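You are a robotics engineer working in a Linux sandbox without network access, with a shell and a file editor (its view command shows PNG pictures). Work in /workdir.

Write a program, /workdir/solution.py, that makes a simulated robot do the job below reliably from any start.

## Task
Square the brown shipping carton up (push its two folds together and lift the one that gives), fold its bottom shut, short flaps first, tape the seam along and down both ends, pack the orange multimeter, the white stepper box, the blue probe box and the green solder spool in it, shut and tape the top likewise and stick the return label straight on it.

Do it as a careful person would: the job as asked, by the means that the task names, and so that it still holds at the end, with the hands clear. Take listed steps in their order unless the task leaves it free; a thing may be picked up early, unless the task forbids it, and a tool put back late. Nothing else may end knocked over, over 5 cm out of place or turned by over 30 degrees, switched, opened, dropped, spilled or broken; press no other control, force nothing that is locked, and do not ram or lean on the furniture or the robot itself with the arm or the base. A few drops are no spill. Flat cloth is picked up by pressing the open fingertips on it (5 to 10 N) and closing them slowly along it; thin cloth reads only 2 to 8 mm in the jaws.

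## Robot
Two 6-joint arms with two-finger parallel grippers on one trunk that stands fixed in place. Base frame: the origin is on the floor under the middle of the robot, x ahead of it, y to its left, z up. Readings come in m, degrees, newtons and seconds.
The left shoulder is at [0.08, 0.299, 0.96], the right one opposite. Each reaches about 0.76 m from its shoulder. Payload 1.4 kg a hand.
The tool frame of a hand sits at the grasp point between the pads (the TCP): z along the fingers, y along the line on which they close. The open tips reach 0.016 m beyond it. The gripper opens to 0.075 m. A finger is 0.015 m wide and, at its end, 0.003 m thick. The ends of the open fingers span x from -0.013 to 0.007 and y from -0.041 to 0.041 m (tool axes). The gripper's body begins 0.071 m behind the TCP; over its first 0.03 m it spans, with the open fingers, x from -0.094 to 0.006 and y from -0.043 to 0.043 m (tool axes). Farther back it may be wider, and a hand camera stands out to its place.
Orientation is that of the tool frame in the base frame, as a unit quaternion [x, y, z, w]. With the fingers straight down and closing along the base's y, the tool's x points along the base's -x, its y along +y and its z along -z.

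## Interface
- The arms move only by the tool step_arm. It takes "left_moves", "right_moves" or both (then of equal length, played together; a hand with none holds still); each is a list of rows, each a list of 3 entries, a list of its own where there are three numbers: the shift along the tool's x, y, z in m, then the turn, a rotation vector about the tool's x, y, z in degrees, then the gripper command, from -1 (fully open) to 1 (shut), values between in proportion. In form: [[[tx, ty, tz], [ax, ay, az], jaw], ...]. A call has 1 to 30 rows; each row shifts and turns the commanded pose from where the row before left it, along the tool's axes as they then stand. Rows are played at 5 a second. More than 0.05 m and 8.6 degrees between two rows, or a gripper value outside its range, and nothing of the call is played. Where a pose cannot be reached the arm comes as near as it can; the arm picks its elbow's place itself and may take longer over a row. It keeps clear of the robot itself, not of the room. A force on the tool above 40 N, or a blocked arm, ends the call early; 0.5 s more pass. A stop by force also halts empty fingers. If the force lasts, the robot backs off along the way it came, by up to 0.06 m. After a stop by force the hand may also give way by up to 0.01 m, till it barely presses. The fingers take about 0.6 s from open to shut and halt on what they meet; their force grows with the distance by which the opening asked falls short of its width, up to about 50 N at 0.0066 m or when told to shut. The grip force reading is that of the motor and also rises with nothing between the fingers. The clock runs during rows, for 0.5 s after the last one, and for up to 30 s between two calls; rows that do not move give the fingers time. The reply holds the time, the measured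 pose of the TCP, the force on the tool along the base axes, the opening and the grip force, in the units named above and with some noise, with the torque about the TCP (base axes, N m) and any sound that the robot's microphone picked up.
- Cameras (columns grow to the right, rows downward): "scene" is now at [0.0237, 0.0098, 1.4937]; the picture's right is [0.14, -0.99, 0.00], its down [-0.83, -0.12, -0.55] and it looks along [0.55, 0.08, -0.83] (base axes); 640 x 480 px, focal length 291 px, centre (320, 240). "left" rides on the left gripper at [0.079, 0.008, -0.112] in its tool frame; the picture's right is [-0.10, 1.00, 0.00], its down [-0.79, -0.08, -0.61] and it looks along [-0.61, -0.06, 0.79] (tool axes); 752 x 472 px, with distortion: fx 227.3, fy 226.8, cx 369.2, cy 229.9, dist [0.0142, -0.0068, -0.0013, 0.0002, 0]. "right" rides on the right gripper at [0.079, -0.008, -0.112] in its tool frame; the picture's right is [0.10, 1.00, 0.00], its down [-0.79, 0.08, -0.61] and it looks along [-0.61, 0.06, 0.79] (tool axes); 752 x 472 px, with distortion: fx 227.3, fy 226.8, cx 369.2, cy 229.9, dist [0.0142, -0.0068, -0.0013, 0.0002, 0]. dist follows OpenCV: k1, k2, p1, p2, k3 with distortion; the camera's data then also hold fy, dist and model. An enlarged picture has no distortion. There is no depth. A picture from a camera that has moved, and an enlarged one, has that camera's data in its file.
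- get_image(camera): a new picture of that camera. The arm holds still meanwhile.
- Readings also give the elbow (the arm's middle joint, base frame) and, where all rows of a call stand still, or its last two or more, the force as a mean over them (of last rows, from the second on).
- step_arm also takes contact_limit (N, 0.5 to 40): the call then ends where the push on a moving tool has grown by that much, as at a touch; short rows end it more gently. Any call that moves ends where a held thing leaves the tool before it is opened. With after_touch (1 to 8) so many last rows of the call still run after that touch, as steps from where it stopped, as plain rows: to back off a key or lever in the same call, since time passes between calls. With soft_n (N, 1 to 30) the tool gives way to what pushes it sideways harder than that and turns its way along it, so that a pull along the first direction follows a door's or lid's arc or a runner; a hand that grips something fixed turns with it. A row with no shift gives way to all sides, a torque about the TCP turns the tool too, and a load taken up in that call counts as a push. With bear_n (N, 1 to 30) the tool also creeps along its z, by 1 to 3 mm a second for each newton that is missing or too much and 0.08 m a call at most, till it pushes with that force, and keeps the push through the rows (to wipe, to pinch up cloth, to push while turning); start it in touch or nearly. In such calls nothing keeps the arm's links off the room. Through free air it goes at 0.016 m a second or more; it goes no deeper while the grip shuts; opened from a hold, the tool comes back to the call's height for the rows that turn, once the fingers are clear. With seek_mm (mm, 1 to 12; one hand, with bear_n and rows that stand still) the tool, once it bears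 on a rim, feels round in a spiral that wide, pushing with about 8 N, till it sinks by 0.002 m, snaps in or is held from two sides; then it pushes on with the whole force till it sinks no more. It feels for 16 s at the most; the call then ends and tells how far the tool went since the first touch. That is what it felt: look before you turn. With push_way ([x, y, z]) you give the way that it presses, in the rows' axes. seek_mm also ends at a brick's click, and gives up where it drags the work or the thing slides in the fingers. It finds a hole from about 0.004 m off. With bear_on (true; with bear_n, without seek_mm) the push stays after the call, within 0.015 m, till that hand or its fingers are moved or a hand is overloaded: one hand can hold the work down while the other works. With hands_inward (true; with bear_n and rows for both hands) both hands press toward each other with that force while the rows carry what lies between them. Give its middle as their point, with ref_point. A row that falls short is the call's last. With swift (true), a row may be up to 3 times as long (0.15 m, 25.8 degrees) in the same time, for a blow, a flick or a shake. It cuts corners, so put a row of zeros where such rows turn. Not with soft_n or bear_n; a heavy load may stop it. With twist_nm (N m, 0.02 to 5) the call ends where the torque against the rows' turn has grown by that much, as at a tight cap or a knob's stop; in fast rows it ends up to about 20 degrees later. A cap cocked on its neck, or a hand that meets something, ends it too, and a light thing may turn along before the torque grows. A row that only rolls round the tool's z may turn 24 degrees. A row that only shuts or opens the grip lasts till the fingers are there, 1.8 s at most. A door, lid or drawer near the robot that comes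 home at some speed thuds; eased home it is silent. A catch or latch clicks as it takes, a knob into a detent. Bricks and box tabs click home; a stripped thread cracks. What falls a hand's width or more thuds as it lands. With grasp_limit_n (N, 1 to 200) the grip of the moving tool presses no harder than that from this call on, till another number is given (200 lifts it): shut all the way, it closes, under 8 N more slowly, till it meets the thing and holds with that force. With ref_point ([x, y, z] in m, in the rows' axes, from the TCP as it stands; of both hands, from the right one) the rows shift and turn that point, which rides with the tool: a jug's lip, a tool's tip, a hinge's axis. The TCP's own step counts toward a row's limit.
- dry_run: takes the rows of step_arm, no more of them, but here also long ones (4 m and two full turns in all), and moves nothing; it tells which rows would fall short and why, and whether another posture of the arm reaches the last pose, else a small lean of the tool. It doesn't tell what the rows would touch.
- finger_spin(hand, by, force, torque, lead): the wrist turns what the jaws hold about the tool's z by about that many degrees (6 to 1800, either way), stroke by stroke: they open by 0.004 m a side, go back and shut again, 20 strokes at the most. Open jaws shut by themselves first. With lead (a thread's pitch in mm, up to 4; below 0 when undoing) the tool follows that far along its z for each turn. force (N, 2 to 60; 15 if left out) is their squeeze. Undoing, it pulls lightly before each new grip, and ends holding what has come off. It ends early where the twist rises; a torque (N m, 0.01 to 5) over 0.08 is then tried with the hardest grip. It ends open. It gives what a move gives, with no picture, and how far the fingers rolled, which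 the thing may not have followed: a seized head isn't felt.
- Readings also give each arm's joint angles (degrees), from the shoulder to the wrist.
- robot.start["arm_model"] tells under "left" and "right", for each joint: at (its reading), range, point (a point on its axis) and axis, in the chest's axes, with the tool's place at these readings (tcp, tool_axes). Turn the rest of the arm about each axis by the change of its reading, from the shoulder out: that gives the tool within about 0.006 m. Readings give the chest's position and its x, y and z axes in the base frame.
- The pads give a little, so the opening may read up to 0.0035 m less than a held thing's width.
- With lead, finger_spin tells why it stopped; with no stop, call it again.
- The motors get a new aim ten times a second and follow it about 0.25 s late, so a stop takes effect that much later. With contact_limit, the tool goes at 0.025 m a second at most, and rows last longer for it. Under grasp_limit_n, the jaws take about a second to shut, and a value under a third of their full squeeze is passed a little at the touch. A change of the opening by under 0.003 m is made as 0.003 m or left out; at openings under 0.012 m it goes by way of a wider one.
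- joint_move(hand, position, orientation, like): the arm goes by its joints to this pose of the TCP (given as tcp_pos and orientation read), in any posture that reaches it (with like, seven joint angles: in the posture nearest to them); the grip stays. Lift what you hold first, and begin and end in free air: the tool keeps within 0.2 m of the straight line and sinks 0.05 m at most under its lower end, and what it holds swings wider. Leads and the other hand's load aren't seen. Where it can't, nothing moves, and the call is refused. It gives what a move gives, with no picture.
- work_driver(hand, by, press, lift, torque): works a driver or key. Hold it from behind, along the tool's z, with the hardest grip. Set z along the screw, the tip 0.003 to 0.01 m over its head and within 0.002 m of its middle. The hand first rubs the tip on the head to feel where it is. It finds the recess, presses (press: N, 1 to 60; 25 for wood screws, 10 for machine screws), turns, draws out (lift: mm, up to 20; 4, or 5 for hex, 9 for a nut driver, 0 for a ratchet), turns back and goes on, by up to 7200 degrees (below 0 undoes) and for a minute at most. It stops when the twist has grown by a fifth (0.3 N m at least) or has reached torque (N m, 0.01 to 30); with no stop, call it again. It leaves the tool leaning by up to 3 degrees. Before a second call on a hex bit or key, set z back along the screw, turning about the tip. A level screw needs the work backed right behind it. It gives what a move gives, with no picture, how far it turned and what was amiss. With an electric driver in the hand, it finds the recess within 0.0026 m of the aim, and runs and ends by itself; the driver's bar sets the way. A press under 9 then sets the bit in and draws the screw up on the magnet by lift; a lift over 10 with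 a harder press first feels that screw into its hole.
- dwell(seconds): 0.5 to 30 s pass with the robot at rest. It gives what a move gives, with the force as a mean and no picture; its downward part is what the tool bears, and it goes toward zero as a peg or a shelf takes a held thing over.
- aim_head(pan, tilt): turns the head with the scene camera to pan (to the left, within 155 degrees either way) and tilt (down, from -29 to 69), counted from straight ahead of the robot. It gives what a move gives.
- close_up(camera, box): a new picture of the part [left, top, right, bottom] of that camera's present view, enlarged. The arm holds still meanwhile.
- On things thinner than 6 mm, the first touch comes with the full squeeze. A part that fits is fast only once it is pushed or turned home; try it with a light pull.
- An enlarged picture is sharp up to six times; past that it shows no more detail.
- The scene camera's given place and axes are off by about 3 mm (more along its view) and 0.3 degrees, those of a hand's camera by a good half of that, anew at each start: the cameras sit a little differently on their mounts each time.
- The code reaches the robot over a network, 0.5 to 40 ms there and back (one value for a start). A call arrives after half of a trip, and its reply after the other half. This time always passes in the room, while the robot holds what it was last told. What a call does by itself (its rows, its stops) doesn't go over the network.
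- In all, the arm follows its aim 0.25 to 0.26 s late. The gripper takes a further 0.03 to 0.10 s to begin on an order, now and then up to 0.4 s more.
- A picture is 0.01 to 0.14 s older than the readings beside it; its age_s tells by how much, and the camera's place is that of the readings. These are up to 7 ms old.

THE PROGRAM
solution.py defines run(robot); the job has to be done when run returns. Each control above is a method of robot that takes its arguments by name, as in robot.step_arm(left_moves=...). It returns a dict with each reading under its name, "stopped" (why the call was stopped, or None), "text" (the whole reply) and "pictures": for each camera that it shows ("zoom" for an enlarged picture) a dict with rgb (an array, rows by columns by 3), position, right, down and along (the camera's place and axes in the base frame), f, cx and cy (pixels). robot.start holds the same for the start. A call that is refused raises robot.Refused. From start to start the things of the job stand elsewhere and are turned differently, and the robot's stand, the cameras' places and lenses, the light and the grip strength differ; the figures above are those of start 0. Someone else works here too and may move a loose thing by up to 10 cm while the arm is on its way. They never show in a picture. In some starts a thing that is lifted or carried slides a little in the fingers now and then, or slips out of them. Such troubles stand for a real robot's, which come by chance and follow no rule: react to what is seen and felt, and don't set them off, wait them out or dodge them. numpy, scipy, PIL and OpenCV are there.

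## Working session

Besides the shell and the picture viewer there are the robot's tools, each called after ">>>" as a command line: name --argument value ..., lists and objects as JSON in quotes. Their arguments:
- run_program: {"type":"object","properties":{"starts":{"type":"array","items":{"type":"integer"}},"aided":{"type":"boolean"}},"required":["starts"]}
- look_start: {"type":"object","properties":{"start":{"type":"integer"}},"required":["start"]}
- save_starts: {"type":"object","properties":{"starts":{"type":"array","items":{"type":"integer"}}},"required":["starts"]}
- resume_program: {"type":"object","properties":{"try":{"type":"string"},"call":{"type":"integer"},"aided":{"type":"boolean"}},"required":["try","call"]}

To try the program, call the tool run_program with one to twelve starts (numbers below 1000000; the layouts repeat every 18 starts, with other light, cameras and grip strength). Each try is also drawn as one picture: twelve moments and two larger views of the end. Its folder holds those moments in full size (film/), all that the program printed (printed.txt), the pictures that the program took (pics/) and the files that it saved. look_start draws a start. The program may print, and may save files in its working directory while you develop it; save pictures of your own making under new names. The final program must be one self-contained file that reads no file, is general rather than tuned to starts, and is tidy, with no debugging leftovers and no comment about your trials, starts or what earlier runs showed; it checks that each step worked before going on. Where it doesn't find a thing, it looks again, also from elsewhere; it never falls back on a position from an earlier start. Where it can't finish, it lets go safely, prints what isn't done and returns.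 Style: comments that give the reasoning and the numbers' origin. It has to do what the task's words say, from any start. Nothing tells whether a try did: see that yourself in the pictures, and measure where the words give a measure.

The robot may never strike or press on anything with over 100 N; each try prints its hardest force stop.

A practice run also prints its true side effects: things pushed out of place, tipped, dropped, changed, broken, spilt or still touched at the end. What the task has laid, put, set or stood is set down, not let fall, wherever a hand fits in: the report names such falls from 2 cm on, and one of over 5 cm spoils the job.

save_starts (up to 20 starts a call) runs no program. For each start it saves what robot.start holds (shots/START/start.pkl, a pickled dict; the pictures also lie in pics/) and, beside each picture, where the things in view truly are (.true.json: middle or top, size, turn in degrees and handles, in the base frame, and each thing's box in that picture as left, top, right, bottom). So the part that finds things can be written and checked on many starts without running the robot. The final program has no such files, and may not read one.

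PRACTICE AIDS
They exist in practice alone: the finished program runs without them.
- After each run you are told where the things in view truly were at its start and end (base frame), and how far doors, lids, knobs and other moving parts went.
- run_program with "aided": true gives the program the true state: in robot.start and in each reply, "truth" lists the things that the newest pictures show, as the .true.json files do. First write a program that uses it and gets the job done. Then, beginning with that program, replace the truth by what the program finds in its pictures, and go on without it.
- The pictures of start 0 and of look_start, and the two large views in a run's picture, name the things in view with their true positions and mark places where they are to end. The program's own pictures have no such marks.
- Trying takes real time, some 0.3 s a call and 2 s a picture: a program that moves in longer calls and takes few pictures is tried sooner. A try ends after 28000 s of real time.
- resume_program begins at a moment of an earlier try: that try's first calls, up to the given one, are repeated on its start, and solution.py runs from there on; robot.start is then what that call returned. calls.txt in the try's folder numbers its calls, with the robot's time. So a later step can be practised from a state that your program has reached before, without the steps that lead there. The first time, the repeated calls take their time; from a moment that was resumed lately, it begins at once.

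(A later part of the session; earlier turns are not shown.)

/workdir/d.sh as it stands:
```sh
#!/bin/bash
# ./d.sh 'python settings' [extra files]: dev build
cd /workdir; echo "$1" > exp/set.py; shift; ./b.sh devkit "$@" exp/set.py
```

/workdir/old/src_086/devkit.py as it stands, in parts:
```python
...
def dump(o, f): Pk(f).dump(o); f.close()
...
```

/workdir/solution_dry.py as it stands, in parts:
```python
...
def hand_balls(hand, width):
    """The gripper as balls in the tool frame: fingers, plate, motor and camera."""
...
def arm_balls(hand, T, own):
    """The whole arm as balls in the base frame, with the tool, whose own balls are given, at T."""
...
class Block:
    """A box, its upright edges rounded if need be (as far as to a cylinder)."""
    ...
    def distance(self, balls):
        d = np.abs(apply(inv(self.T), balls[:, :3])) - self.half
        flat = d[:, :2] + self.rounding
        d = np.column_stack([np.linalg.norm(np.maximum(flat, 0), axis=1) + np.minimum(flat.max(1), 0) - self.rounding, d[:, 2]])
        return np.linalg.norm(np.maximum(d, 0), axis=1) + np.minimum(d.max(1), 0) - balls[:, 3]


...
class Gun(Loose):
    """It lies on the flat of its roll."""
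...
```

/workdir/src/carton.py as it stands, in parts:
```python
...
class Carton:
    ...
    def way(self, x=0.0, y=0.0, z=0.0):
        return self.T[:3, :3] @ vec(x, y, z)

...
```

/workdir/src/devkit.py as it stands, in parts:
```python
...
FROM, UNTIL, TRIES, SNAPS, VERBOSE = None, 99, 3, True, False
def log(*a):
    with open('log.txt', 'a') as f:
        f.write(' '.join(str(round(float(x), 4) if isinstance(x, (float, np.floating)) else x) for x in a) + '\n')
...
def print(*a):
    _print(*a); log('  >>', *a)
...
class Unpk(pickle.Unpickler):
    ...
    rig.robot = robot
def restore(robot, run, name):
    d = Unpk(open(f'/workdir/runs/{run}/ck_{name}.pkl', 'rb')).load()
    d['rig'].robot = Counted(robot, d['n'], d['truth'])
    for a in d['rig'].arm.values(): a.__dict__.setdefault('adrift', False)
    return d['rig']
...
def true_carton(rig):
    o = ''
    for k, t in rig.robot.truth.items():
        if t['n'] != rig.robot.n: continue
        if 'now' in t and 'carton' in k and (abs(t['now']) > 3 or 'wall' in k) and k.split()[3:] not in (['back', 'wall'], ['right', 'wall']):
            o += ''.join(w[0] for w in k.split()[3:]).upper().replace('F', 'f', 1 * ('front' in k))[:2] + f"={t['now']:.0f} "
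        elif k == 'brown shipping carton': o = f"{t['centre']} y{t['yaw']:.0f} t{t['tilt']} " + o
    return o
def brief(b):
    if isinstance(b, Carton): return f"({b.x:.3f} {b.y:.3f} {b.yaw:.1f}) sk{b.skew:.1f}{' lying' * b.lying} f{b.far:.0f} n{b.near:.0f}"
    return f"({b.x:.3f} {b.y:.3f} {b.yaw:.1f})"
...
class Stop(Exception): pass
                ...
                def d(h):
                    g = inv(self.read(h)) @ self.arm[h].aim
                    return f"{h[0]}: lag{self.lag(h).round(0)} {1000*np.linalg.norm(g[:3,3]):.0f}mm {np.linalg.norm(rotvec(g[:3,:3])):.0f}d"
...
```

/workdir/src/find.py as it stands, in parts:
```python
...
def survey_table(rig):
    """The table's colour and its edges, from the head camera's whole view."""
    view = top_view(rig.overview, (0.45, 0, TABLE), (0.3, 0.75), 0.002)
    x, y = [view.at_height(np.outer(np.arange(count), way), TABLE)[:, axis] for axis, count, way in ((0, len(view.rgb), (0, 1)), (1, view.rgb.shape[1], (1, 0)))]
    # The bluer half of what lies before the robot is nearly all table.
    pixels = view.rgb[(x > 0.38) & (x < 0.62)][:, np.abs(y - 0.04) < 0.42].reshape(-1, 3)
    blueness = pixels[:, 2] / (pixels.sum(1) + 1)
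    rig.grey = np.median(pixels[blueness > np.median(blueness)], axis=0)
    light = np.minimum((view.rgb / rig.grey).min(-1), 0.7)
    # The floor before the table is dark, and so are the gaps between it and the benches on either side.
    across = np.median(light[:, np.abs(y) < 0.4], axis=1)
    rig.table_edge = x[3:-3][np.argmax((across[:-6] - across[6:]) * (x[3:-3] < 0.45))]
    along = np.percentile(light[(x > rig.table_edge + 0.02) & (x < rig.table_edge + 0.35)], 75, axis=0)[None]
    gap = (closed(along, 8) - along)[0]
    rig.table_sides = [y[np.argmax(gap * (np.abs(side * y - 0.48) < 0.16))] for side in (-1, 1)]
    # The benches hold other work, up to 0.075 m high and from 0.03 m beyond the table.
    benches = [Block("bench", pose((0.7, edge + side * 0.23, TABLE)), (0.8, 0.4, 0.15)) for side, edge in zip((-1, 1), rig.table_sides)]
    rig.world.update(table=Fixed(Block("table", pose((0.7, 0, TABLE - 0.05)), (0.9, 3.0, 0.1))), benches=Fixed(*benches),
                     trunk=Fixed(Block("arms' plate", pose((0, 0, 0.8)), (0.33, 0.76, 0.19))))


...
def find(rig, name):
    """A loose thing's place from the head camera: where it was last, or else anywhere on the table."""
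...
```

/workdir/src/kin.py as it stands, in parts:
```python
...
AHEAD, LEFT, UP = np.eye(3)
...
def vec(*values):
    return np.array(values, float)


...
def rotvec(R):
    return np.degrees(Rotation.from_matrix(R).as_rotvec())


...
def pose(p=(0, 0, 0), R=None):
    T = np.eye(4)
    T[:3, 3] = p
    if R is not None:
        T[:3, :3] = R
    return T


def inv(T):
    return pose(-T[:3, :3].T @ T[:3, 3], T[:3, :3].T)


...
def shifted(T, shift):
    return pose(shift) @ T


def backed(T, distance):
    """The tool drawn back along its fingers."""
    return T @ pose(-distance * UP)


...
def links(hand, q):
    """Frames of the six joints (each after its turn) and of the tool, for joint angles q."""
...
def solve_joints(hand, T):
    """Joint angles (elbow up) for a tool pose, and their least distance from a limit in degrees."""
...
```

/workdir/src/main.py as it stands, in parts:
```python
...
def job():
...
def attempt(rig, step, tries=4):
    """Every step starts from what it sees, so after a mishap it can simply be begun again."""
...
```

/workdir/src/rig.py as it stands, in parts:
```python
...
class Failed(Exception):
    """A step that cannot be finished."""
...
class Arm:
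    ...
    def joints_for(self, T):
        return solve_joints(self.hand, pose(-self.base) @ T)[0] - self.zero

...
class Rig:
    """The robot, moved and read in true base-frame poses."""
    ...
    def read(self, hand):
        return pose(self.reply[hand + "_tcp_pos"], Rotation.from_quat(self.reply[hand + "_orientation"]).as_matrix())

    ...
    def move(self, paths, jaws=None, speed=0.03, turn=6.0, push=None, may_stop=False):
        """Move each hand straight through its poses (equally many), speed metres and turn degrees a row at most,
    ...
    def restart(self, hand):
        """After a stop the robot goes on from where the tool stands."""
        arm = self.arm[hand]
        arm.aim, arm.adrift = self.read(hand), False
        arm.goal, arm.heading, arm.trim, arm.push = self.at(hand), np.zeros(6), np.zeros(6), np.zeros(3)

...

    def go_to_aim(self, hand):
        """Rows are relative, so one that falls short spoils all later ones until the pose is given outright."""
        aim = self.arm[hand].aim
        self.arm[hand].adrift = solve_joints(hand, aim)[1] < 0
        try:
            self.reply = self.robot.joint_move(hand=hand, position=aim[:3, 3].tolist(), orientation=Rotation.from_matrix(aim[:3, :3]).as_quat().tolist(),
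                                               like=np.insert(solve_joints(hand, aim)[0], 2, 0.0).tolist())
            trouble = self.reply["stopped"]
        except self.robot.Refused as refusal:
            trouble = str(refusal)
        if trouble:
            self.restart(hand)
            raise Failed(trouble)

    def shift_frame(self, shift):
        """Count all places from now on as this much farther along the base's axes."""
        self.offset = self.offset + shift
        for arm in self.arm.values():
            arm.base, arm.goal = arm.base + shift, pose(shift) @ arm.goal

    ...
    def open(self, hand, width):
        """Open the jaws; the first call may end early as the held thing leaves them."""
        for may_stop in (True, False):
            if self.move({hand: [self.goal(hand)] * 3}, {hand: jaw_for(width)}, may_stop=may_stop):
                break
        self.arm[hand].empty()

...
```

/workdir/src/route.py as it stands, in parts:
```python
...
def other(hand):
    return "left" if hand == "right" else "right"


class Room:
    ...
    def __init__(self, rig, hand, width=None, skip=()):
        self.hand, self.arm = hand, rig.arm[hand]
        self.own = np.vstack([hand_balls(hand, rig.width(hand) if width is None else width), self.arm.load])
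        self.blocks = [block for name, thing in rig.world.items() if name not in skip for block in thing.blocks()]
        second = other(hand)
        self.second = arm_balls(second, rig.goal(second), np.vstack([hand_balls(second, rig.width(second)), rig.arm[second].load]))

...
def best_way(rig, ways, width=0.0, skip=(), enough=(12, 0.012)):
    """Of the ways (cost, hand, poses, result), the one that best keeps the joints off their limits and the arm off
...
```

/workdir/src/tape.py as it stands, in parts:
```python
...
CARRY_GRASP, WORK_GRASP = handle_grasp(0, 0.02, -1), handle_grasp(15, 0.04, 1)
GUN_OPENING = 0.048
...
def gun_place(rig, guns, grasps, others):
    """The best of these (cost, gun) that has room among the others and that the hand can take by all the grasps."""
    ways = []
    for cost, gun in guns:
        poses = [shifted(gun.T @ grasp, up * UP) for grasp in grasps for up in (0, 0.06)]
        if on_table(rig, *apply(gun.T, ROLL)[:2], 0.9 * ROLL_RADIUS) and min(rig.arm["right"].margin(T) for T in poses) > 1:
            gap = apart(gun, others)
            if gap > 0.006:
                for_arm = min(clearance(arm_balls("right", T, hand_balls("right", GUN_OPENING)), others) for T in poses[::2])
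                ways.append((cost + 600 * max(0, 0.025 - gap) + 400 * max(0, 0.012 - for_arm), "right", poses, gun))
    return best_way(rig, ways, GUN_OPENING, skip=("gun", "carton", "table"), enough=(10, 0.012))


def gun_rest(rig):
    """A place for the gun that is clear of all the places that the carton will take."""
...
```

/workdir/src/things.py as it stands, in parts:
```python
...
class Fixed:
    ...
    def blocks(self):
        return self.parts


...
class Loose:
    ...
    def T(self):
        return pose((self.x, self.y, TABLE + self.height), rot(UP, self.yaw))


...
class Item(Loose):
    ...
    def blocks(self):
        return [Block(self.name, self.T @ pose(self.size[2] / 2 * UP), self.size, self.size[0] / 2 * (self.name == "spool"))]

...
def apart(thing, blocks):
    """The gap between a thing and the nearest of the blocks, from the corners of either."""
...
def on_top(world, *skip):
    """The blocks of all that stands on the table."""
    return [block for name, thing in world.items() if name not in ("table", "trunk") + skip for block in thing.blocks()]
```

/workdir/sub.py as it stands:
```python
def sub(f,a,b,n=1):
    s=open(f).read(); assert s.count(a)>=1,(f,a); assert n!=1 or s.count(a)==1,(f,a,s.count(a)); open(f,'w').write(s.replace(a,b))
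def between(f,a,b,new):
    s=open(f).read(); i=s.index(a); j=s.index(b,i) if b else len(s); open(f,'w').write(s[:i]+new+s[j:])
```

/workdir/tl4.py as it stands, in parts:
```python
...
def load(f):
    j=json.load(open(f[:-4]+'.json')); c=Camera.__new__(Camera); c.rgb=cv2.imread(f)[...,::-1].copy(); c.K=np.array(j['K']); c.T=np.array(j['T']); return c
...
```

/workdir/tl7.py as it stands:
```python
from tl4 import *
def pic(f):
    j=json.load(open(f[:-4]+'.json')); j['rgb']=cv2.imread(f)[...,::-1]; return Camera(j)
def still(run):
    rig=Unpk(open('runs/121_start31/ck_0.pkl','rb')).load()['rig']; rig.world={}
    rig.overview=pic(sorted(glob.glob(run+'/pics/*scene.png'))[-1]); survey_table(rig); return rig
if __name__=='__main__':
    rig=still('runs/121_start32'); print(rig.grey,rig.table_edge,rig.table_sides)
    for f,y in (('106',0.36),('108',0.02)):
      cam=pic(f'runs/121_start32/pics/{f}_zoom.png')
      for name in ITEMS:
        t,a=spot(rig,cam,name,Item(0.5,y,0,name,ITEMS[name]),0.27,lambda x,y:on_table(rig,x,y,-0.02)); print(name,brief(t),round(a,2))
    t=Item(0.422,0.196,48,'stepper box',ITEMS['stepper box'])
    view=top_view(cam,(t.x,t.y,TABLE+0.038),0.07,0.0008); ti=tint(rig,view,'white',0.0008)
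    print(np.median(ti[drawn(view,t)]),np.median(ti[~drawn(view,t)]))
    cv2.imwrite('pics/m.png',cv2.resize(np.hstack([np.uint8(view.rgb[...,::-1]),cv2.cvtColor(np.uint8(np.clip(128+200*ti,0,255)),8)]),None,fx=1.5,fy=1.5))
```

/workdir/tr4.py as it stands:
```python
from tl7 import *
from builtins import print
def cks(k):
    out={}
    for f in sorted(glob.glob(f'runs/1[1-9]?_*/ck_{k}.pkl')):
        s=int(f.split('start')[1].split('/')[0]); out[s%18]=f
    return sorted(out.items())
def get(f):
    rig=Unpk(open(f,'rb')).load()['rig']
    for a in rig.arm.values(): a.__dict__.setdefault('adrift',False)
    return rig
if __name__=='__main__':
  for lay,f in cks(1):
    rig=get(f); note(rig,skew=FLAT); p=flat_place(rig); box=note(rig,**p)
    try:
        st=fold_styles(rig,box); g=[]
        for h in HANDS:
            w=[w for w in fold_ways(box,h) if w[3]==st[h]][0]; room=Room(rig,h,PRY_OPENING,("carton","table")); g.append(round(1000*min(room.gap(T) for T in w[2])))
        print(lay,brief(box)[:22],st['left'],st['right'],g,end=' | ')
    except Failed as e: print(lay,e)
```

```bash
cd /workdir && cat > exp/two.py <<'EOF'
def trial(robot):
    rig = restore(robot, *FROM); rng = np.random.default_rng(1); rows=[]
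    arm = rig.arm['right']
    while len(rows) < 260:
        G = (WORK_GRASP, CARRY_GRASP)[rng.integers(2)]
        A = backed(Gun(rng.uniform(0.18, 0.29), rng.uniform(-0.54, -0.17), rng.choice([-100, -85, -70, -56, -46, 40, 52, 64, 76, 88])).T @ G, rng.uniform(0, 0.1))
        q, m = solve_joints('right', A)
        if m < 1: continue
        step = inv(arm.aim) @ A
        t = rig.robot.dry_run(right_moves=[[step[:3, 3].tolist(), rotvec(step[:3, :3]).tolist(), 0.0]])['text']
        rows.append((A, t))
    pickle.dump(rows, open('dry.pkl', 'wb'))
EOF
./d.sh 'FROM, UNTIL, TRIES, VERBOSE = ("138_start44","15"), 2, 2, False' exp/two.py; grep -n "^import\|^from" src/devkit.py
```

```text
1:from main import *
2:import pickle, os, json, time, traceback
```

>>> resume_program --try "138_start44" --call 761

```text
start 44: the program ran to its end; ended at 1658 s after 260 calls; force stops 0; side effects: none; picture: runs/144_start44/film.png
truly, at the start (base frame, m): brown shipping carton middle [0.397, 0.103, 0.742], turned -91.0 degrees; orange multimeter middle [0.434, 0.44, 0.755], turned 166.0 degrees; brown shipping carton inside top [0.357, 0.103, 0.818], turned -91.0 degrees; white stepper box middle [0.338, 0.399, 0.759], turned -118.0 degrees; blue probe box middle [0.316, 0.287, 0.752], turned 146.0 degrees; green solder spool middle [0.39, -0.402, 0.754], turned -159.0 degrees; return label middle [0.546, 0.382, 0.815], turned -109.0 degrees; digit tube middle [0.407, -0.519, 0.778], turned -82.0 degrees; digit tube middle [0.459, -0.519, 0.778], turned -95.0 degrees; brown shipping carton left bottom flap middle [0.318, 0.139, 0.748], turned to 0.0 degrees (shut 90.0, open 0.0); digit tube middle [0.407, -0.565, 0.778], turned -104.0 degrees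; blue tape gun middle [0.452, -0.249, 0.769], turned -5.0 degrees; brown shipping carton left wall middle [0.398, 0.138, 0.748], turned to 2.0 degrees (shut 90.0, open 0.0); digit tube middle [0.459, -0.565, 0.778], turned -78.0 degrees; brown shipping carton front bottom flap middle [0.313, 0.104, 0.742], turned to 0.0 degrees (shut 90.0, open 0.0); tube rack middle [0.433, -0.565, 0.748], turned -90.0 degrees
truly, at the end (base frame, m): brown shipping carton middle [0.484, 0.025, 0.787], turned -36.0 degrees; orange multimeter middle [0.44, 0.014, 0.762], turned 54.0 degrees; blue probe box middle [0.515, -0.046, 0.759], turned 54.0 degrees; return label middle [0.546, 0.382, 0.815], turned -109.0 degrees; white sleeve middle [0.349, 0.586, 0.762], turned 90.0 degrees; white sleeve middle [0.349, 0.612, 0.762], turned 90.0 degrees; digit tube middle [0.407, -0.565, 0.778], turned -104.0 degrees; digit tube middle [0.407, -0.519, 0.778], turned -82.0 degrees; white sleeve middle [0.349, 0.638, 0.762], turned 90.0 degrees; digit tube middle [0.407, -0.611, 0.778], turned -65.0 degrees; white sleeve middle [0.349, 0.664, 0.762], turned 90.0 degrees; ball castor middle [0.394, 0.625, 0.765], turned -90.0 degrees; digit tube middle [0.459, -0.565, 0.778], turned -78.0 degrees; digit tube middle [0.459, -0.519, 0.778], turned -95.0 degrees; digit tube middle [0.459, -0.611, 0.778], turned -118.0 degrees; tube rack middle [0.433, -0.565, 0.748], turned -90.0 degrees
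truly, parts that move: brown shipping carton left bottom flap turns from 90 (shut) to 0 (open) degrees: 0 at the start, 0 to 0 on the way, 0 at the end; brown shipping carton left wall turns from 90 (shut) to 0 (open) degrees: 2 at the start, 2 to 2 on the way, 2 at the end; brown shipping carton front bottom flap turns from 90 (shut) to 0 (open) degrees: 0 at the start, 0 to 0 on the way, 0 at the end
```

```bash
cd /workdir && cat > ts5.py <<'EOF'
from tr4 import *
import pickle, collections
rows=pickle.load(open(glob.glob('runs/144*/dry.pkl')[0],'rb'))
print(collections.Counter(t[:150] for _,t in rows).most_common(4))
plate=Block("p", pose((0, 0, 0.8)), (0.33, 0.76, 0.19))
R=[]
for A,t in rows:
    own=hand_balls('right',0.048); B=arm_balls('right',A,own); d=plate.distance(B); i=d.argmin()
    R.append((round(1000*d[i]), t!='every row is in reach', int(i-len(own)), solve_joints('right',A)[0].round().astype(int).tolist(), B[i].round(3).tolist()))
bad=sorted(r for r in R if r[1]); ok=sorted(r for r in R if not r[1])
print(len(bad),len(ok)); print(*bad[-8:],sep='\n'); print('ok'); print(*ok[:8],sep='\n')
EOF
python3 ts5.py
```

```text
[('every row is in reach', 235), ("right hand would fall short: row 1 (row 1: the arm would meet the robot's body; short by 0.008 m and 2.0 degrees; no clear posture reaches the last po", 2), ("right hand would fall short: row 1 (row 1: the arm would meet the robot's body; short by 0.019 m and 3.0 degrees; no clear posture reaches the last po", 2), ("right hand would fall short: row 1 (row 1: the arm would meet the robot's body; short by 0.006 m and 2.0 degrees; no clear posture reaches the last po", 2)]
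25 235
(-14, True, -1, [22, 4, 159, 17, 90, 92], [0.167, -0.121, 0.887, 0.016])
(-10, True, -155, [45, 11, 149, 24, 105, -79], [0.155, -0.158, 0.832, 0.0])
(-9, True, -1, [41, 11, 144, 25, 90, 1], [0.141, -0.235, 0.902, 0.016])
(2, True, -59, [-17, -8, 149, 39, 90, 29], [0.167, -0.349, 0.89, 0.0])
(5, True, -59, [-26, -5, 147, 39, 90, 20], [0.169, -0.382, 0.89, 0.0])
(5, True, -41, [-54, 4, 151, 29, 76, 73], [0.174, -0.39, 0.876, 0.008])
(10, True, -1, [6, -2, 152, 29, 90, 52], [0.152, -0.198, 0.921, 0.016])
(13, True, -145, [40, 9, 138, 33, 90, 0], [0.178, -0.138, 0.877, 0.0])
ok
(-26, False, -165, [48, -17, 152, 52, 103, -61], [0.137, -0.235, 0.869, 0.0])
(-26, False, -79, [-1, -35, 164, 45, 76, 116], [0.134, -0.268, 0.869, 0.0])
(-24, False, -156, [51, 2, 144, 39, 104, -72], [0.141, -0.142, 0.869, 0.0])
(-24, False, -72, [-2, -20, 162, 35, 75, 103], [0.141, -0.315, 0.865, 0.0])
(-23, False, -155, [22, -11, 162, 25, 105, -103], [0.142, -0.252, 0.854, 0.0])
(-22, False, -158, [-3, -25, 161, 38, 104, -114], [0.14, -0.303, 0.873, 0.0])
(-22, False, -75, [-30, -23, 159, 39, 76, 111], [0.14, -0.341, 0.873, 0.0])
(-21, False, -81, [5, -30, 159, 49, 75, 97], [0.144, -0.253, 0.871, 0.0])
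```

```bash
cd /workdir && grep -n "trunk" src/*.py | cut -c1-200; sed -n 1,121p src/things.py | grep -n -A6 "^def on_top\|^def apart"
```

```text
src/find.py:61:                     trunk=Fixed(Block("arms' plate", pose((0, 0, 0.8)), (0.33, 0.76, 0.19))))
src/tape.py:186:    # Tilted by less than 40 degrees the blade would touch the wall; by over 55 the hand would meet the trunk.
src/things.py:121:    return [block for name, thing in world.items() if name not in ("table", "trunk") + skip for block in thing.blocks()]
110:def apart(thing, blocks):
111-    """The gap between a thing and the nearest of the blocks, from the corners of either."""
112-    def corners(blocks):
113-        return np.pad(np.vstack([block.corners for block in blocks]), ((0, 0), (0, 1)))
114-
115-    own = thing.blocks()
116-    return min(clearance(corners(own), blocks), clearance(corners(blocks), own))
--
119:def on_top(world, *skip):
120-    """The blocks of all that stands on the table."""
121-    return [block for name, thing in world.items() if name not in ("table", "trunk") + skip for block in thing.blocks()]
```

```bash
cd /workdir && cat > ts6.py <<'EOF'
from tr4 import *
out=[]
for lay,f in cks(3):
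    rig=get(f)
    if 'trunk' in rig.world and 'plate' in open('src/route.py').read(): del rig.world['trunk']
    try: g=gun_rest(rig)
    except Failed as e: out.append(f'{lay} FAIL'); continue
    arm=rig.arm['right']; plate=Block("p", pose(vec(0, 0, 0.8)+arm.base), (0.33, 0.76, 0.19))
    d=min(plate.distance(arm_balls('right',shifted(g.T@G,u*UP),hand_balls('right',0.048))).min() for G in (CARRY_GRASP,WORK_GRASP) for u in (0,0.06))
    out.append(f"{lay} {brief(g)} {round(1000*d)} {round(1000*apart(g,on_top(rig.world,'gun','carton')))}")
print(' | '.join(out))
EOF
./b.sh devkit; python3 ts6.py; cat > e1.py <<'EOF'
from sub import *
sub('src/find.py',''', benches=Fixed(*benches),
                     trunk=Fixed(Block("arms' plate", pose((0, 0, 0.8)), (0.33, 0.76, 0.19))))''',', benches=Fixed(*benches))')
sub('src/things.py','("table", "trunk") + skip','("table", *skip)')
sub('src/route.py','''        second = other(hand)
''','''        # The plate that bears the arms, with the 0.013 m that the robot keeps from it by its own reckoning.
        self.blocks.append(Block("plate", pose(self.arm.base + 0.8 * UP), vec(0.33, 0.76, 0.19) + 0.026))
        second = other(hand)
''')
s=open('src/devkit.py').read()
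print([l for l in s.split('\n') if 'def restore' in l or 'Unpk' in l or 'pickle.load' in l])
EOF
python3 e1.py; ./b.sh devkit; python3 ts6.py
```

```text
0 (0.260 -0.220 -46.0) 10 27 | 1 (0.260 -0.520 40.0) 16 53 | 2 (0.260 -0.400 40.0) 14 38 | 3 (0.280 -0.220 -46.0) 16 60 | 4 (0.320 -0.180 -46.0) 20 25 | 5 (0.260 -0.500 52.0) 20 36 | 6 (0.260 -0.260 -56.0) 16 36 | 7 (0.260 -0.480 52.0) 18 50 | 8 (0.260 -0.420 52.0) 12 39 | 9 (0.260 -0.200 -56.0) 8 36 | 10 (0.300 -0.200 -46.0) 13 28 | 11 (0.260 -0.480 52.0) 15 49 | 12 (0.260 -0.260 -56.0) 9 34 | 13 (0.300 -0.180 -46.0) 15 31 | 14 (0.300 -0.260 -56.0) 10 60 | 15 (0.340 -0.360 52.0) 12 46 | 16 (0.260 -0.240 -46.0) 15 60 | 17 (0.260 -0.180 -46.0) 3 29
['class Unpk(pickle.Unpickler):', 'def restore(robot, run, name):', "    d = Unpk(open(f'/workdir/runs/{run}/ck_{name}.pkl', 'rb')).load()"]
0 (0.280 -0.400 40.0) 17 26 | 1 (0.260 -0.520 40.0) 16 53 | 2 FAIL | 3 (0.280 -0.220 -46.0) 16 60 | 4 (0.320 -0.180 -46.0) 20 25 | 5 (0.260 -0.500 52.0) 20 36 | 6 (0.260 -0.260 -56.0) 16 36 | 7 (0.260 -0.480 52.0) 18 50 | 8 FAIL | 9 (0.280 -0.400 40.0) 16 59 | 10 FAIL | 11 (0.260 -0.480 52.0) 15 49 | 12 FAIL | 13 FAIL | 14 FAIL | 15 FAIL | 16 (0.280 -0.460 40.0) 16 54 | 17 FAIL
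```

```bash
cd /workdir && cat > e1.py <<'EOF'
from sub import *
sub('src/route.py','''        # The plate that bears the arms, with the 0.013 m that the robot keeps from it by its own reckoning.
        self.blocks.append(Block("plate", pose(self.arm.base + 0.8 * UP), vec(0.33, 0.76, 0.19) + 0.026))
''','''        self.blocks.append(Block("the plate that bears the arms", pose(0.8 * UP), (0.33, 0.76, 0.19)))
''')
sub('src/rig.py','''    def shift_frame(self''','''    def admits(self, hand, T):
        """Whether the robot, which keeps its own distance from its body, lets the tool come to T and 6 mm nearer."""
        step = inv(self.arm[hand].aim) @ links(hand, self.arm[hand].joints_for(shifted(T, -0.006 * AHEAD)))[-1]
        text = self.robot.dry_run(**{hand + "_moves": [[step[:3, 3].tolist(), rotvec(step[:3, :3]).tolist(), self.arm[hand].jaw]]})["text"]
        return not ("robot's body" in text and "no clear posture" in text)

    def shift_frame(self''')
sub('src/tape.py','''    return best_way(rig, ways, GUN_OPENING, skip=("gun", "carton", "table"), enough=(10, 0.012))
''','''    while gun := best_way(rig, ways, GUN_OPENING, skip=("gun", "carton", "table"), enough=(10, 0.012)):
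        if all(rig.admits("right", T) for grasp in grasps for T in (gun.T @ grasp, backed(gun.T @ grasp, 0.06), shifted(gun.T @ grasp, 0.1 * UP))):
            return gun
        ways = [way for way in ways if way[-1] is not gun]
''')
s=open('src/devkit.py').read()
s=s.replace("    d = Unpk(open(f'/workdir/runs/{run}/ck_{name}.pkl', 'rb')).load()","    d = Unpk(open(f'/workdir/runs/{run}/ck_{name}.pkl', 'rb')).load(); d['rig'].world.pop('trunk', None)")
open('src/devkit.py','w').write(s)
sub('tr4.py',"    return rig\n","    rig.world.pop('trunk',None)\n    return rig\n")
EOF
python3 e1.py; cat > exp/two.py <<'EOF'
import glob
def trial(robot):
    live = restore(robot, *FROM); out={}
    for f in sorted(glob.glob('/workdir/runs/1[1-9]?_*/ck_3.pkl')): out[int(f.split('start')[1].split('/')[0])%18]=f
    for lay,f in sorted(out.items()):
        rig=Unpk(open(f,'rb')).load()['rig']; rig.world.pop('trunk',None); rig.robot=live.robot; rig.arm['right'].aim=live.arm['right'].aim; n=live.robot.n; t=time.time()
        try: g=gun_rest(rig); log(lay,brief(g),live.robot.n-n,round(time.time()-t))
        except Failed: log(lay,'FAIL',live.robot.n-n)
EOF
./d.sh 'FROM, UNTIL, TRIES, VERBOSE = ("138_start44","15"), 2, 2, False' exp/two.py
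```

```text
(no output)
```

>>> resume_program --try "138_start44" --call 761

```text
start 44: the program ran to its end; ended at 1717 s after 108 calls; force stops 0; side effects: none; picture: runs/145_start44/film.png
truly, at the start (base frame, m): brown shipping carton middle [0.397, 0.103, 0.742], turned -91.0 degrees; orange multimeter middle [0.434, 0.44, 0.755], turned 166.0 degrees; brown shipping carton inside top [0.357, 0.103, 0.818], turned -91.0 degrees; white stepper box middle [0.338, 0.399, 0.759], turned -118.0 degrees; blue probe box middle [0.316, 0.287, 0.752], turned 146.0 degrees; green solder spool middle [0.39, -0.402, 0.754], turned -159.0 degrees; return label middle [0.546, 0.382, 0.815], turned -109.0 degrees; digit tube middle [0.407, -0.519, 0.778], turned -82.0 degrees; digit tube middle [0.459, -0.519, 0.778], turned -95.0 degrees; brown shipping carton left bottom flap middle [0.318, 0.139, 0.748], turned to 0.0 degrees (shut 90.0, open 0.0); digit tube middle [0.407, -0.565, 0.778], turned -104.0 degrees; blue tape gun middle [0.452, -0.249, 0.769], turned -5.0 degrees; brown shipping carton left wall middle [0.398, 0.138, 0.748], turned to 2.0 degrees (shut 90.0, open 0.0); digit tube middle [0.459, -0.565, 0.778], turned -78.0 degrees; brown shipping carton front bottom flap middle [0.313, 0.104, 0.742], turned to 0.0 degrees (shut 90.0, open 0.0); tube rack middle [0.433, -0.565, 0.748], turned -90.0 degrees
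truly, at the end (base frame, m): brown shipping carton middle [0.484, 0.025, 0.787], turned -36.0 degrees; orange multimeter middle [0.44, 0.014, 0.762], turned 54.0 degrees; blue probe box middle [0.515, -0.046, 0.759], turned 54.0 degrees; return label middle [0.546, 0.382, 0.815], turned -109.0 degrees; white sleeve middle [0.349, 0.586, 0.762], turned 90.0 degrees; white sleeve middle [0.349, 0.612, 0.762], turned 90.0 degrees; digit tube middle [0.407, -0.565, 0.778], turned -104.0 degrees; digit tube middle [0.407, -0.519, 0.778], turned -82.0 degrees; white sleeve middle [0.349, 0.638, 0.762], turned 90.0 degrees; digit tube middle [0.407, -0.611, 0.778], turned -65.0 degrees; white sleeve middle [0.349, 0.664, 0.762], turned 90.0 degrees; ball castor middle [0.394, 0.625, 0.765], turned -90.0 degrees; digit tube middle [0.459, -0.565, 0.778], turned -78.0 degrees; digit tube middle [0.459, -0.519, 0.778], turned -95.0 degrees; digit tube middle [0.459, -0.611, 0.778], turned -118.0 degrees; tube rack middle [0.433, -0.565, 0.748], turned -90.0 degrees
truly, parts that move: brown shipping carton left bottom flap turns from 90 (shut) to 0 (open) degrees: 0 at the start, 0 to 0 on the way, 0 at the end; brown shipping carton left wall turns from 90 (shut) to 0 (open) degrees: 2 at the start, 2 to 2 on the way, 2 at the end; brown shipping carton front bottom flap turns from 90 (shut) to 0 (open) degrees: 0 at the start, 0 to 0 on the way, 0 at the end
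```

```bash
cd /workdir && cut -c1-200 runs/145*/log.txt | tr '\n' '|'
```

```text
0 (0.260 -0.220 -46.0) 6 4|1 (0.260 -0.520 40.0) 6 7|2 (0.260 -0.400 40.0) 6 4|3 (0.280 -0.220 -46.0) 6 5|4 (0.320 -0.180 -46.0) 6 3|5 (0.260 -0.500 52.0) 6 6|6 (0.260 -0.260 -56.0) 6 5|7 (0.260 -0.480 52.0) 6 6|8 (0.260 -0.420 52.0) 6 4|9 (0.260 -0.200 -56.0) 6 4|10 (0.300 -0.200 -46.0) 6 4|11 (0.260 -0.480 52.0) 6 6|12 (0.260 -0.260 -56.0) 6 5|13 (0.300 -0.180 -46.0) 6 2|14 (0.300 -0.260 -56.0) 6 5|15 (0.340 -0.360 52.0) 6 3|16 (0.260 -0.240 -46.0) 6 5|17 (0.260 -0.180 -46.0) 6 4|
```

```bash
cd /workdir && cat > e1.py <<'EOF'
from sub import *
between('src/rig.py','    def go_to_aim','    def admits','''    def go_to_aim(self, hand):
        """Rows are relative, so one that falls short spoils all later ones until the pose is given outright."""
        arm, here = self.arm[hand], self.read(hand)
        # If the aim lies just too near the robot's body, the pose that the tool has got to will do.
        for aim in [arm.aim, here][:1 + (np.linalg.norm(arm.aim[:3, 3] - here[:3, 3]) < 0.025)]:
            q, spare = solve_joints(hand, aim)
            try:
                self.reply = self.robot.joint_move(hand=hand, position=aim[:3, 3].tolist(), like=np.insert(q, 2, 0.0).tolist(),
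                                                   orientation=Rotation.from_matrix(aim[:3, :3]).as_quat().tolist())
            except self.robot.Refused as refusal:
                trouble = str(refusal)
                continue
            arm.aim, arm.adrift, trouble = aim, spare < 0, self.reply["stopped"]
            break
        if trouble:
            self.restart(hand)
            raise Failed(trouble)

''')
sub('src/rig.py','and 6 mm nearer','and 0.012 m nearer')
sub('src/rig.py','-0.006 * AHEAD','-0.012 * AHEAD')
EOF
python3 e1.py; cat >> exp/two.py <<'EOF'
    for i in (15,):
        attempt(live, job()[i][1], 2); log(brief(live.world['gun']), true_carton(live))
EOF
./d.sh 'FROM, UNTIL, TRIES, VERBOSE = ("138_start44","15"), 2, 2, False' exp/two.py
```

```text
(no output)
```

>>> resume_program --try "138_start44" --call 761

```text
start 44: the program ran to its end; ended at 1768 s after 136 calls; force stops 0; side effects: none; picture: runs/146_start44/film.png
truly, at the start (base frame, m): brown shipping carton middle [0.397, 0.103, 0.742], turned -91.0 degrees; orange multimeter middle [0.434, 0.44, 0.755], turned 166.0 degrees; brown shipping carton inside top [0.357, 0.103, 0.818], turned -91.0 degrees; white stepper box middle [0.338, 0.399, 0.759], turned -118.0 degrees; blue probe box middle [0.316, 0.287, 0.752], turned 146.0 degrees; green solder spool middle [0.39, -0.402, 0.754], turned -159.0 degrees; return label middle [0.546, 0.382, 0.815], turned -109.0 degrees; digit tube middle [0.407, -0.519, 0.778], turned -82.0 degrees; digit tube middle [0.459, -0.519, 0.778], turned -95.0 degrees; brown shipping carton left bottom flap middle [0.318, 0.139, 0.748], turned to 0.0 degrees (shut 90.0, open 0.0); digit tube middle [0.407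, -0.565, 0.778], turned -104.0 degrees; blue tape gun middle [0.452, -0.249, 0.769], turned -5.0 degrees; brown shipping carton left wall middle [0.398, 0.138, 0.748], turned to 2.0 degrees (shut 90.0, open 0.0); digit tube middle [0.459, -0.565, 0.778], turned -78.0 degrees; brown shipping carton front bottom flap middle [0.313, 0.104, 0.742], turned to 0.0 degrees (shut 90.0, open 0.0); tube rack middle [0.433, -0.565, 0.748], turned -90.0 degrees
truly, at the end (base frame, m): brown shipping carton middle [0.484, 0.025, 0.787], turned -36.0 degrees; orange multimeter middle [0.44, 0.014, 0.762], turned 54.0 degrees; blue probe box middle [0.515, -0.046, 0.759], turned 54.0 degrees; return label middle [0.546, 0.382, 0.815], turned -109.0 degrees; digit tube middle [0.407, -0.565, 0.778], turned -104.0 degrees; digit tube middle [0.407, -0.519, 0.778], turned -82.0 degrees; digit tube middle [0.407, -0.611, 0.778], turned -65.0 degrees; white sleeve middle [0.349, 0.586, 0.762], turned 90.0 degrees; white sleeve middle [0.349, 0.612, 0.762], turned 90.0 degrees; white sleeve middle [0.349, 0.638, 0.762], turned 90.0 degrees; white sleeve middle [0.349, 0.664, 0.762], turned 90.0 degrees; ball castor middle [0.394, 0.625, 0.765], turned -90.0 degrees; digit tube middle [0.459, -0.565, 0.778], turned -78.0 degrees; digit tube middle [0.459, -0.519, 0.778], turned -95.0 degrees; digit tube middle [0.459, -0.611, 0.778], turned -118.0 degrees; tube rack middle [0.433, -0.565, 0.748], turned -90.0 degrees
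truly, parts that move: brown shipping carton left bottom flap turns from 90 (shut) to 0 (open) degrees: 0 at the start, 0 to 0 on the way, 0 at the end; brown shipping carton left wall turns from 90 (shut) to 0 (open) degrees: 2 at the start, 2 to 2 on the way, 2 at the end; brown shipping carton front bottom flap turns from 90 (shut) to 0 (open) degrees: 0 at the start, 0 to 0 on the way, 0 at the end; brown shipping carton back wall turns from 90 (shut) to 0 (open) degrees: 92.5 at the start, 92.5 to 92.5 on the way, 92.5 at the end; brown shipping carton back top flap turns from 90 (shut) to 0 (open) degrees: 42.7 at the start, 42.7 to 42.7 on the way, 42.7 at the end
mishap: it found no way there; nothing moved
mishap: it found no way there; nothing moved
```

```bash
cd /workdir && cut -c1-150 runs/146*/log.txt | tr '\n' '|'; cat src/pack.py
```

```text
0 (0.260 -0.220 -46.0) 6 4|1 (0.260 -0.520 40.0) 6 7|2 (0.260 -0.400 40.0) 6 4|3 (0.280 -0.220 -46.0) 6 5|4 (0.320 -0.180 -46.0) 6 3|5 (0.260 -0.500 52.0) 6 6|6 (0.260 -0.260 -56.0) 6 5|7 (0.260 -0.480 52.0) 6 6|8 (0.260 -0.420 52.0) 6 4|9 (0.260 -0.200 -56.0) 6 4|10 (0.300 -0.200 -46.0) 6 4|11 (0.260 -0.480 52.0) 6 6|12 (0.260 -0.260 -56.0) 6 5|13 (0.300 -0.180 -46.0) 6 2|14 (0.300 -0.260 -56.0) 6 5|15 (0.340 -0.360 52.0) 6 3|16 (0.260 -0.240 -46.0) 6 5|17 (0.260 -0.180 -46.0) 6 3|  NOTE 877 go_down_on:1228/come_over:1206 right hand out of reach, approached as far as the arm can: r|  >> mishap: it found no way there; nothing moved|    at mishap [879] l: p[0.235 0.563 1.073] miss[-4.7  3.5 12. ] F[ 0.  1. -1.] w0.0639 r: p[ 0.282 -0.384  0.827] miss[0. 0. 0.] F[ 2.  1. -0.] w0.04|     |  NOTE 890 come_over:1205/travel:772 right hand out of reach, approached as far as the arm can: r|  >> mishap: it found no way there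; nothing moved|    at mishap [892] l: p[0.234 0.563 1.073] miss[-5.3  3.4 12.6] F[1. 1. 0.] w0.0639 r: p[ 0.282 -0.383  0.825] miss[0. 0. 0.] F[-1. -0.  4.] w0.0478|     |FAILED: it found no way there; nothing moved|from tape import *

# Each item's place on the carton's floor (x, y), the sideways lean that keeps the hand off the flaps there, and the
# height from which it is let go so that the jaws have room to open.
SPOTS = {"multimeter": (0.034, 0.038, 20, 0.011), "stepper box": (-0.02, 0.04, -2, 0.01), "probe box": (0.036, -0.062, 18, 0.013), "spool": (-0.018, -0.042, 0, 0.012)}
# The hand fits into the carton only if it holds the item leaning away from its camera by about this much.
PACKING_LEANS = (-14, -12, -17)
GRASP_DEPTH = 0.014
# The probe box is taken this far from its middle so that it can reach the carton's end.
OFF_MIDDLE = {"probe box": 0.018}


def item_grasp(item, how):
    turn, lean, side, off_middle = how
    frame = item.T @ pose(R=rot(UP, turn))
    return leaning(frame, apply(frame, (0, -off_middle, item.size[2] - GRASP_DEPTH)), lean, side)


def packing_grasps(item):
    turns = range(0, 360, item.turns or 20)
    return list(product(turns, PACKING_LEANS, (0,), (OFF_MIDDLE.get(item.name, 0),)))


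def opening_for(item):
    return min(MAX_OPENING, item.size[0] + 0.02)


def lifting(T):
    return [shifted(backed(T, back), 0.008 * UP) for back in (0, 0.02, 0.04, 0.065)]


def take_item(rig, hand, name):
    """Pick the item up, with a grasp fit for packing if there is one, and tell the grasp."""
    def best_of(item, grasps):
        ways = [(0.1 * abs(how[1] - grasps[0][1]) + 0.5 * abs(how[2]) + 100 * abs(how[3]), hand, [item_grasp(item, how), *lifting(item_grasp(item, how))], how)
                for how in grasps]
        return best_way(rig, ways, opening_for(item), skip=(name, "table"))

    def choose(item):
        spare = 0.25 * item.size[1] * bool(item.turns)
        others = product(range(0, 360, item.turns or 20), (0, 10, 20, 30, 40, -20, -30), (0, -8, 8, -15, 15), {0, spare, -spare})
        how = best_of(item, packing_grasps(item)) or best_of(item, list(others))
        need(how, "the %s cannot be reached" % name)
        return how

    item, how = go_down_on(rig, hand, name, choose, item_grasp, opening_for(rig.world[name]))
    T = item_grasp(item, how)
    need(abs(rig.shut(hand) - item.size[0]) < 0.005, "the %s hand has missed the %s" % (hand, name))
    rig.arm[hand].hold(name, item.blocks(), T)
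    rig.carried = item, how
    del rig.world[name]
    rig.move({hand: lifting(T)}, speed=0.015)
    return item, how


def still_held(rig, hand, item):
    need(abs(rig.width(hand) - item.size[0]) < 0.005, "the %s has slipped out" % item.name)


def lay_ready(rig, hand, item, how):
    """Set the item down where it can be taken again with a grasp that is fit for packing."""
    ways, others = [], on_top(rig.world)
    for x, y, yaw in product(np.arange(0.3, 0.51, 0.025), np.arange(0.17, 0.46, 0.035), range(0, 360, 30)):
        moved = replace(item, x=x, y=SIDE[hand] * y, yaw=yaw)
        poses = [shifted(item_grasp(moved, grasp), up * UP) for grasp in (how, how[:1] + packing_grasps(item)[0][1:]) for up in (0, 0.06)]
        if on_table(rig, moved.x, moved.y, 0.04) and min(rig.arm[hand].margin(T) for T in poses) > 3 and apart(moved, others) > 0.02:
            ways.append((20 * np.hypot(moved.x - item.x, moved.y - item.y), hand, poses, moved))
    moved = best_way(rig, ways, opening_for(item), skip=("table",))
    need(moved, "there is no place to take the %s anew" % item.name)
    T = item_grasp(moved, how)
    travel(rig, hand, shifted(T, 0.05 * UP), speed=0.03)
    still_held(rig, hand, item)
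    rig.reach({hand: shifted(T, 0.002 * UP)}, speed=0.015)
    rig.open(hand, item.size[0] + 0.012)
    rig.world[item.name] = moved
    rig.move({hand: backed(T, 0.06)})


def way_in(box, item, lean):
    """From high over the carton to the item's place. The hand is longer than the carton is wide and its plate is
    as wide, so it comes in lengthwise, leaning towards the robot at first to stay within the arm's reach."""
    x, y, side, drop = SPOTS[item.name]
    end = np.sign(y)
    y -= end * OFF_MIDDLE.get(item.name, 0)
    z, over = 2 * CARD + item.size[2] - GRASP_DEPTH + drop, end * min(abs(y), 0.045)
    stations = ((0.02, over, 0.235, 32), (0.02, over, 0.18, 24), (0.015, over, 0.135, max(side, 14)), (0.7 * x, y, 0.085, side + 3), (x, y, z + 0.025, side), (x, y, z, side))
    return [leaning(box.T @ pose(R=rot(UP, 90 - 90 * end)), apply(box.T, (x, y, z - WALL)), lean, -end * side) for x, y, z, side in stations]


def set_down(rig, hand, item, above, place, aside):
    """Lower the item and let it go. If it lands on a neighbour, it is tried a little further aside."""
    for shift in (0.0, 0.005, 0.01):
        rig.reach({hand: shifted(above, shift * aside)}, speed=0.01, turn=4)
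        rig.move({hand: [shifted(place, shift * aside)] * 3}, speed=0.006)
        if rig.miss(hand)[2] < 0.009:
            break
    still_held(rig, hand, item)
    for extra in (0.01, 0.02):
        rig.open(hand, min(MAX_OPENING, item.size[0] + extra))
        rig.move({hand: shifted(above, shift * aside)}, speed=0.008)
        # A tilted item may stick between the open jaws.
        if rig.shut(hand) < 0.005:
            return
        rig.move({hand: shifted(place, shift * aside + 0.008 * UP)}, speed=0.006)
    raise Failed("the %s sticks in the hand" % item.name)


def turn_open_carton(rig, place):
    box = see_carton(rig)
    if abs(box.yaw - place["yaw"]) > 6 or np.hypot(box.x - place["x"], box.y - place["y"]) > 0.015:
        pinch(rig, "left", lambda box: leaning(box.T, box.on_flap("near", 0, 0.048), 20), (0, 0, 0.06))
        slide(rig, "left", place)
        let_go(rig, "left", 0.06 * UP)
        park(rig, "left")
        see_carton(rig)


def shows_inside(rig, name):
    """Whether a good part of the item's colour shows in the open carton, as a hand's camera sees it from above."""
    item, box = Item(0, 0, 0, name, ITEMS[name]), see_carton(rig)
    hand = "left" if box.yaw < 0 else "right"
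    travel(rig, hand, leaning(box.T @ pose(R=rot(UP, 90 - 90 * SIDE[hand])), apply(box.T, (0.02, 0, 0.13)), 0, -SIDE[hand] * 28), OPEN)
    cam = rig.look(hand)
    park(rig, hand)
    view = top_view(cam, (box.x, box.y, TABLE + 0.035), 0.14, 0.001)
    tinted = tint(rig, view, item.colour, 0.001)[painted(view, [(patch(box.T, 0.035 - WALL, 2 * HALF_W, 2 * HALF_L), 1)])]
    # The least of them, the spool's rim, has some 1000 square millimetres.
    return np.sum(tinted > max(0, np.median(tinted)) + 0.35) > 400


def pack(rig, name):
    try:
        hand = "left" if find(rig, name).y > 0 else "right"
    except Failed:
        need(shows_inside(rig, name), "the %s is nowhere to be seen" % name)
        print("the %s has fallen into the carton" % name)
        return
    # The carton's length has to lie across the arm for the wrist to turn either way in it.
    turn_open_carton(rig, work_place(rig, -0.005, 0.015, -37.0 * SIDE[hand]))
    item, how = take_item(rig, hand, name)
    if how not in packing_grasps(item):
        lay_ready(rig, hand, item, how)
        item, how = take_item(rig, hand, name)
        need(how in packing_grasps(item), "the %s cannot be held as the carton needs it" % name)
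    box = hover(rig, lambda box: {hand: (way_in(box, item, how[1])[0], 0.0)})
    path = way_in(box, item, how[1])
    still_held(rig, hand, item)
    rig.reach({hand: path[1]}, speed=0.015)
    rig.move({hand: path[2:4]}, speed=0.012, turn=4)
    set_down(rig, hand, item, *path[4:], box.way(x=np.sign(SPOTS[name][0])))
    rig.move({hand: path[-3::-1]}, speed=0.015, turn=5)
    park(rig, hand)
```

```bash
cd /workdir && cat > e1.py <<'EOF'
from sub import *
between('src/rig.py','    def go_to_aim','    def admits','''    def go_to_aim(self, hand):
        """Rows are relative, so one that falls short spoils all later ones until the pose is given outright."""
        arm = self.arm[hand]
        q, spare = solve_joints(hand, arm.aim)
        arm.adrift = spare < 0
        try:
            self.reply = self.robot.joint_move(hand=hand, position=arm.aim[:3, 3].tolist(), like=np.insert(q, 2, 0.0).tolist(),
                                               orientation=Rotation.from_matrix(arm.aim[:3, :3]).as_quat().tolist())
            trouble = self.reply["stopped"]
        except self.robot.Refused as refusal:
            # Close to its body the robot makes no such move. If the tool is nearly there, that can wait.
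            arm.adrift = True
            trouble = np.linalg.norm(arm.aim[:3, 3] - self.read(hand)[:3, 3]) > 0.03 and str(refusal)
        if trouble:
            self.restart(hand)
            raise Failed(trouble)

''')
EOF
python3 e1.py; cat > exp/two.py <<'EOF'
_play = Rig.play
def play(self, rows):
    last = {h: r[min(len(r),30)-1] for h, r in rows.items()}
    orig = self.robot.step_arm
    ok = _play(self, rows)
    return ok
_gta = Rig.go_to_aim
def gta(self, hand):
    t = self.reply['text']; i = t.find('out of reach')
    log('gta', self.robot.n, solve_joints(hand, self.arm[hand].aim)[0].round(), self.arm[hand].aim[:3,3].round(3), self.read(hand)[:3,3].round(3), t[i:i+200] if i>0 else '')
    _gta(self, hand); log('   adrift', self.arm[hand].adrift)
Rig.go_to_aim = gta
EOF
./d.sh 'FROM, UNTIL, TRIES, VERBOSE = ("138_start44","15"), 15, 2, False' exp/two.py
```

```text
(no output)
```

>>> resume_program --try "138_start44" --call 761

```text
start 44: the program ran to its end; ended at 1834 s after 91 calls; force stops 0; side effects: none; picture: runs/147_start44/film.png
truly, at the start (base frame, m): brown shipping carton middle [0.397, 0.103, 0.742], turned -91.0 degrees; orange multimeter middle [0.434, 0.44, 0.755], turned 166.0 degrees; brown shipping carton inside top [0.357, 0.103, 0.818], turned -91.0 degrees; white stepper box middle [0.338, 0.399, 0.759], turned -118.0 degrees; blue probe box middle [0.316, 0.287, 0.752], turned 146.0 degrees; green solder spool middle [0.39, -0.402, 0.754], turned -159.0 degrees; return label middle [0.546, 0.382, 0.815], turned -109.0 degrees; digit tube middle [0.407, -0.519, 0.778], turned -82.0 degrees; digit tube middle [0.459, -0.519, 0.778], turned -95.0 degrees; brown shipping carton left bottom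 flap middle [0.318, 0.139, 0.748], turned to 0.0 degrees (shut 90.0, open 0.0); digit tube middle [0.407, -0.565, 0.778], turned -104.0 degrees; blue tape gun middle [0.452, -0.249, 0.769], turned -5.0 degrees; brown shipping carton left wall middle [0.398, 0.138, 0.748], turned to 2.0 degrees (shut 90.0, open 0.0); digit tube middle [0.459, -0.565, 0.778], turned -78.0 degrees; brown shipping carton front bottom flap middle [0.313, 0.104, 0.742], turned to 0.0 degrees (shut 90.0, open 0.0); tube rack middle [0.433, -0.565, 0.748], turned -90.0 degrees
truly, at the end (base frame, m): brown shipping carton middle [0.484, 0.025, 0.787], turned -36.0 degrees; return label middle [0.546, 0.382, 0.815], turned -109.0 degrees; white sleeve middle [0.349, 0.586, 0.762], turned 90.0 degrees; white sleeve middle [0.349, 0.612, 0.762], turned 90.0 degrees; digit tube middle [0.407, -0.565, 0.778], turned -104.0 degrees; digit tube middle [0.407, -0.519, 0.778], turned -82.0 degrees; white sleeve middle [0.349, 0.638, 0.762], turned 90.0 degrees; digit tube middle [0.407, -0.611, 0.778], turned -65.0 degrees; white sleeve middle [0.349, 0.664, 0.762], turned 90.0 degrees; ball castor middle [0.394, 0.625, 0.765], turned -90.0 degrees; digit tube middle [0.459, -0.565, 0.778], turned -78.0 degrees; digit tube middle [0.459, -0.519, 0.778], turned -95.0 degrees; digit tube middle [0.459, -0.611, 0.778], turned -118.0 degrees; tube rack middle [0.433, -0.565, 0.748], turned -90.0 degrees; red thumb nut middle [0.308, 0.734, 0.746], turned -90.0 degrees; lithium cell middle [0.438, 0.625, 0.759], turned -90.0 degrees
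truly, parts that move: brown shipping carton left bottom flap turns from 90 (shut) to 0 (open) degrees: 0 at the start, 0 to 0 on the way, 0 at the end; brown shipping carton left wall turns from 90 (shut) to 0 (open) degrees: 2 at the start, 2 to 87.5 on the way, 87.5 at the end; brown shipping carton front bottom flap turns from 90 (shut) to 0 (open) degrees: 0 at the start, 0 to 0 on the way, 0 at the end; brown shipping carton back wall turns from 90 (shut) to 0 (open) degrees: 92.5 at the start, 92.5 to 92.5 on the way, 92.5 at the end; brown shipping carton back top flap turns from 90 (shut) to 0 (open) degrees: 42.7 at the start, 42.7 to 90.3 on the way, 90.2 at the end; brown shipping carton front top flap turns from 90 (shut) to 0 (open) degrees: 52.9 at the start, 52.9 to 90.3 on the way, 90.3 at the end; brown shipping carton left top flap turns from 90 (shut) to 0 (open) degrees: 88.8 at the start, 88.8 to 90 on the way, 89.9 at the end; brown shipping carton right top flap turns from 90 (shut) to 0 (open) degrees: 88.5 at the start, 88.5 to 90 on the way, 90 at the end
```

```bash
cd /workdir && cut -c1-330 runs/147*/log.txt | head -30
```

```text
== 15 tape the top [call 761 t 1656]
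  NOTE 769 go_down_on:1227/come_over:1205 right hand out of reach, approached as far as the arm can: r
gta 769 [-45.   0. 151.  24.  76.  96.] [ 0.269 -0.394  0.813] [ 0.275 -0.392  0.822] out of reach, approached as far as the arm can: row 1 (row 1: the arm would meet the robot's body; short by 0.013 m and 3.0 degrees)
right joints allow a turn about the tool's z of: [0.0, -230.0]
ches
   adrift True
gta 771 [-46.   1. 149.  27.  77.  96.] [ 0.268 -0.396  0.817] [ 0.274 -0.394  0.824] 
   adrift True
gta 773 [-46.   1. 149.  27.  77.  96.] [ 0.268 -0.396  0.817] [ 0.274 -0.394  0.824] 
   adrift True
gta 775 [-46.   1. 149.  27.  77.  96.] [ 0.268 -0.396  0.817] [ 0.275 -0.394  0.824] 
   adrift True
gta 778 [-43.   4. 152.  21.  77.  98.] [ 0.272 -0.388  0.801] [ 0.279 -0.389  0.818] 
   resync 779 gta:2623 r [-0.  4.  1. -3.  1. -1.] -> [-0.  4.  1. -3.  1. -1.]
   adrift True
gta 780 [-42.   6. 152.  18.  77.  99.] [ 0.275 -0.386  0.792] [ 0.283 -0.388  0.808] 
   adrift True
gta 782 [-41.   9. 153.  14.  77. 100.] [ 0.278 -0.385  0.783] [ 0.287 -0.386  0.8  ] 
   resync 783 gta:2623 r [-0.  4.  1. -3.  1. -1.] -> [-0.  1.  1. -2.  1. -1.]
   adrift False
  NOTE 809 draw_strip:1950/roll:1939 heard: snap, rip, rip
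  NOTE 827 draw_strip:1968/roll:1939 heard: rip, snap, rip
  NOTE 830 draw_strip:1973/roll:1939 heard: snap
     (0.441 -0.034 54.5) sk2.4 f90 n90 | 
== end [call 852 t 1834]
```

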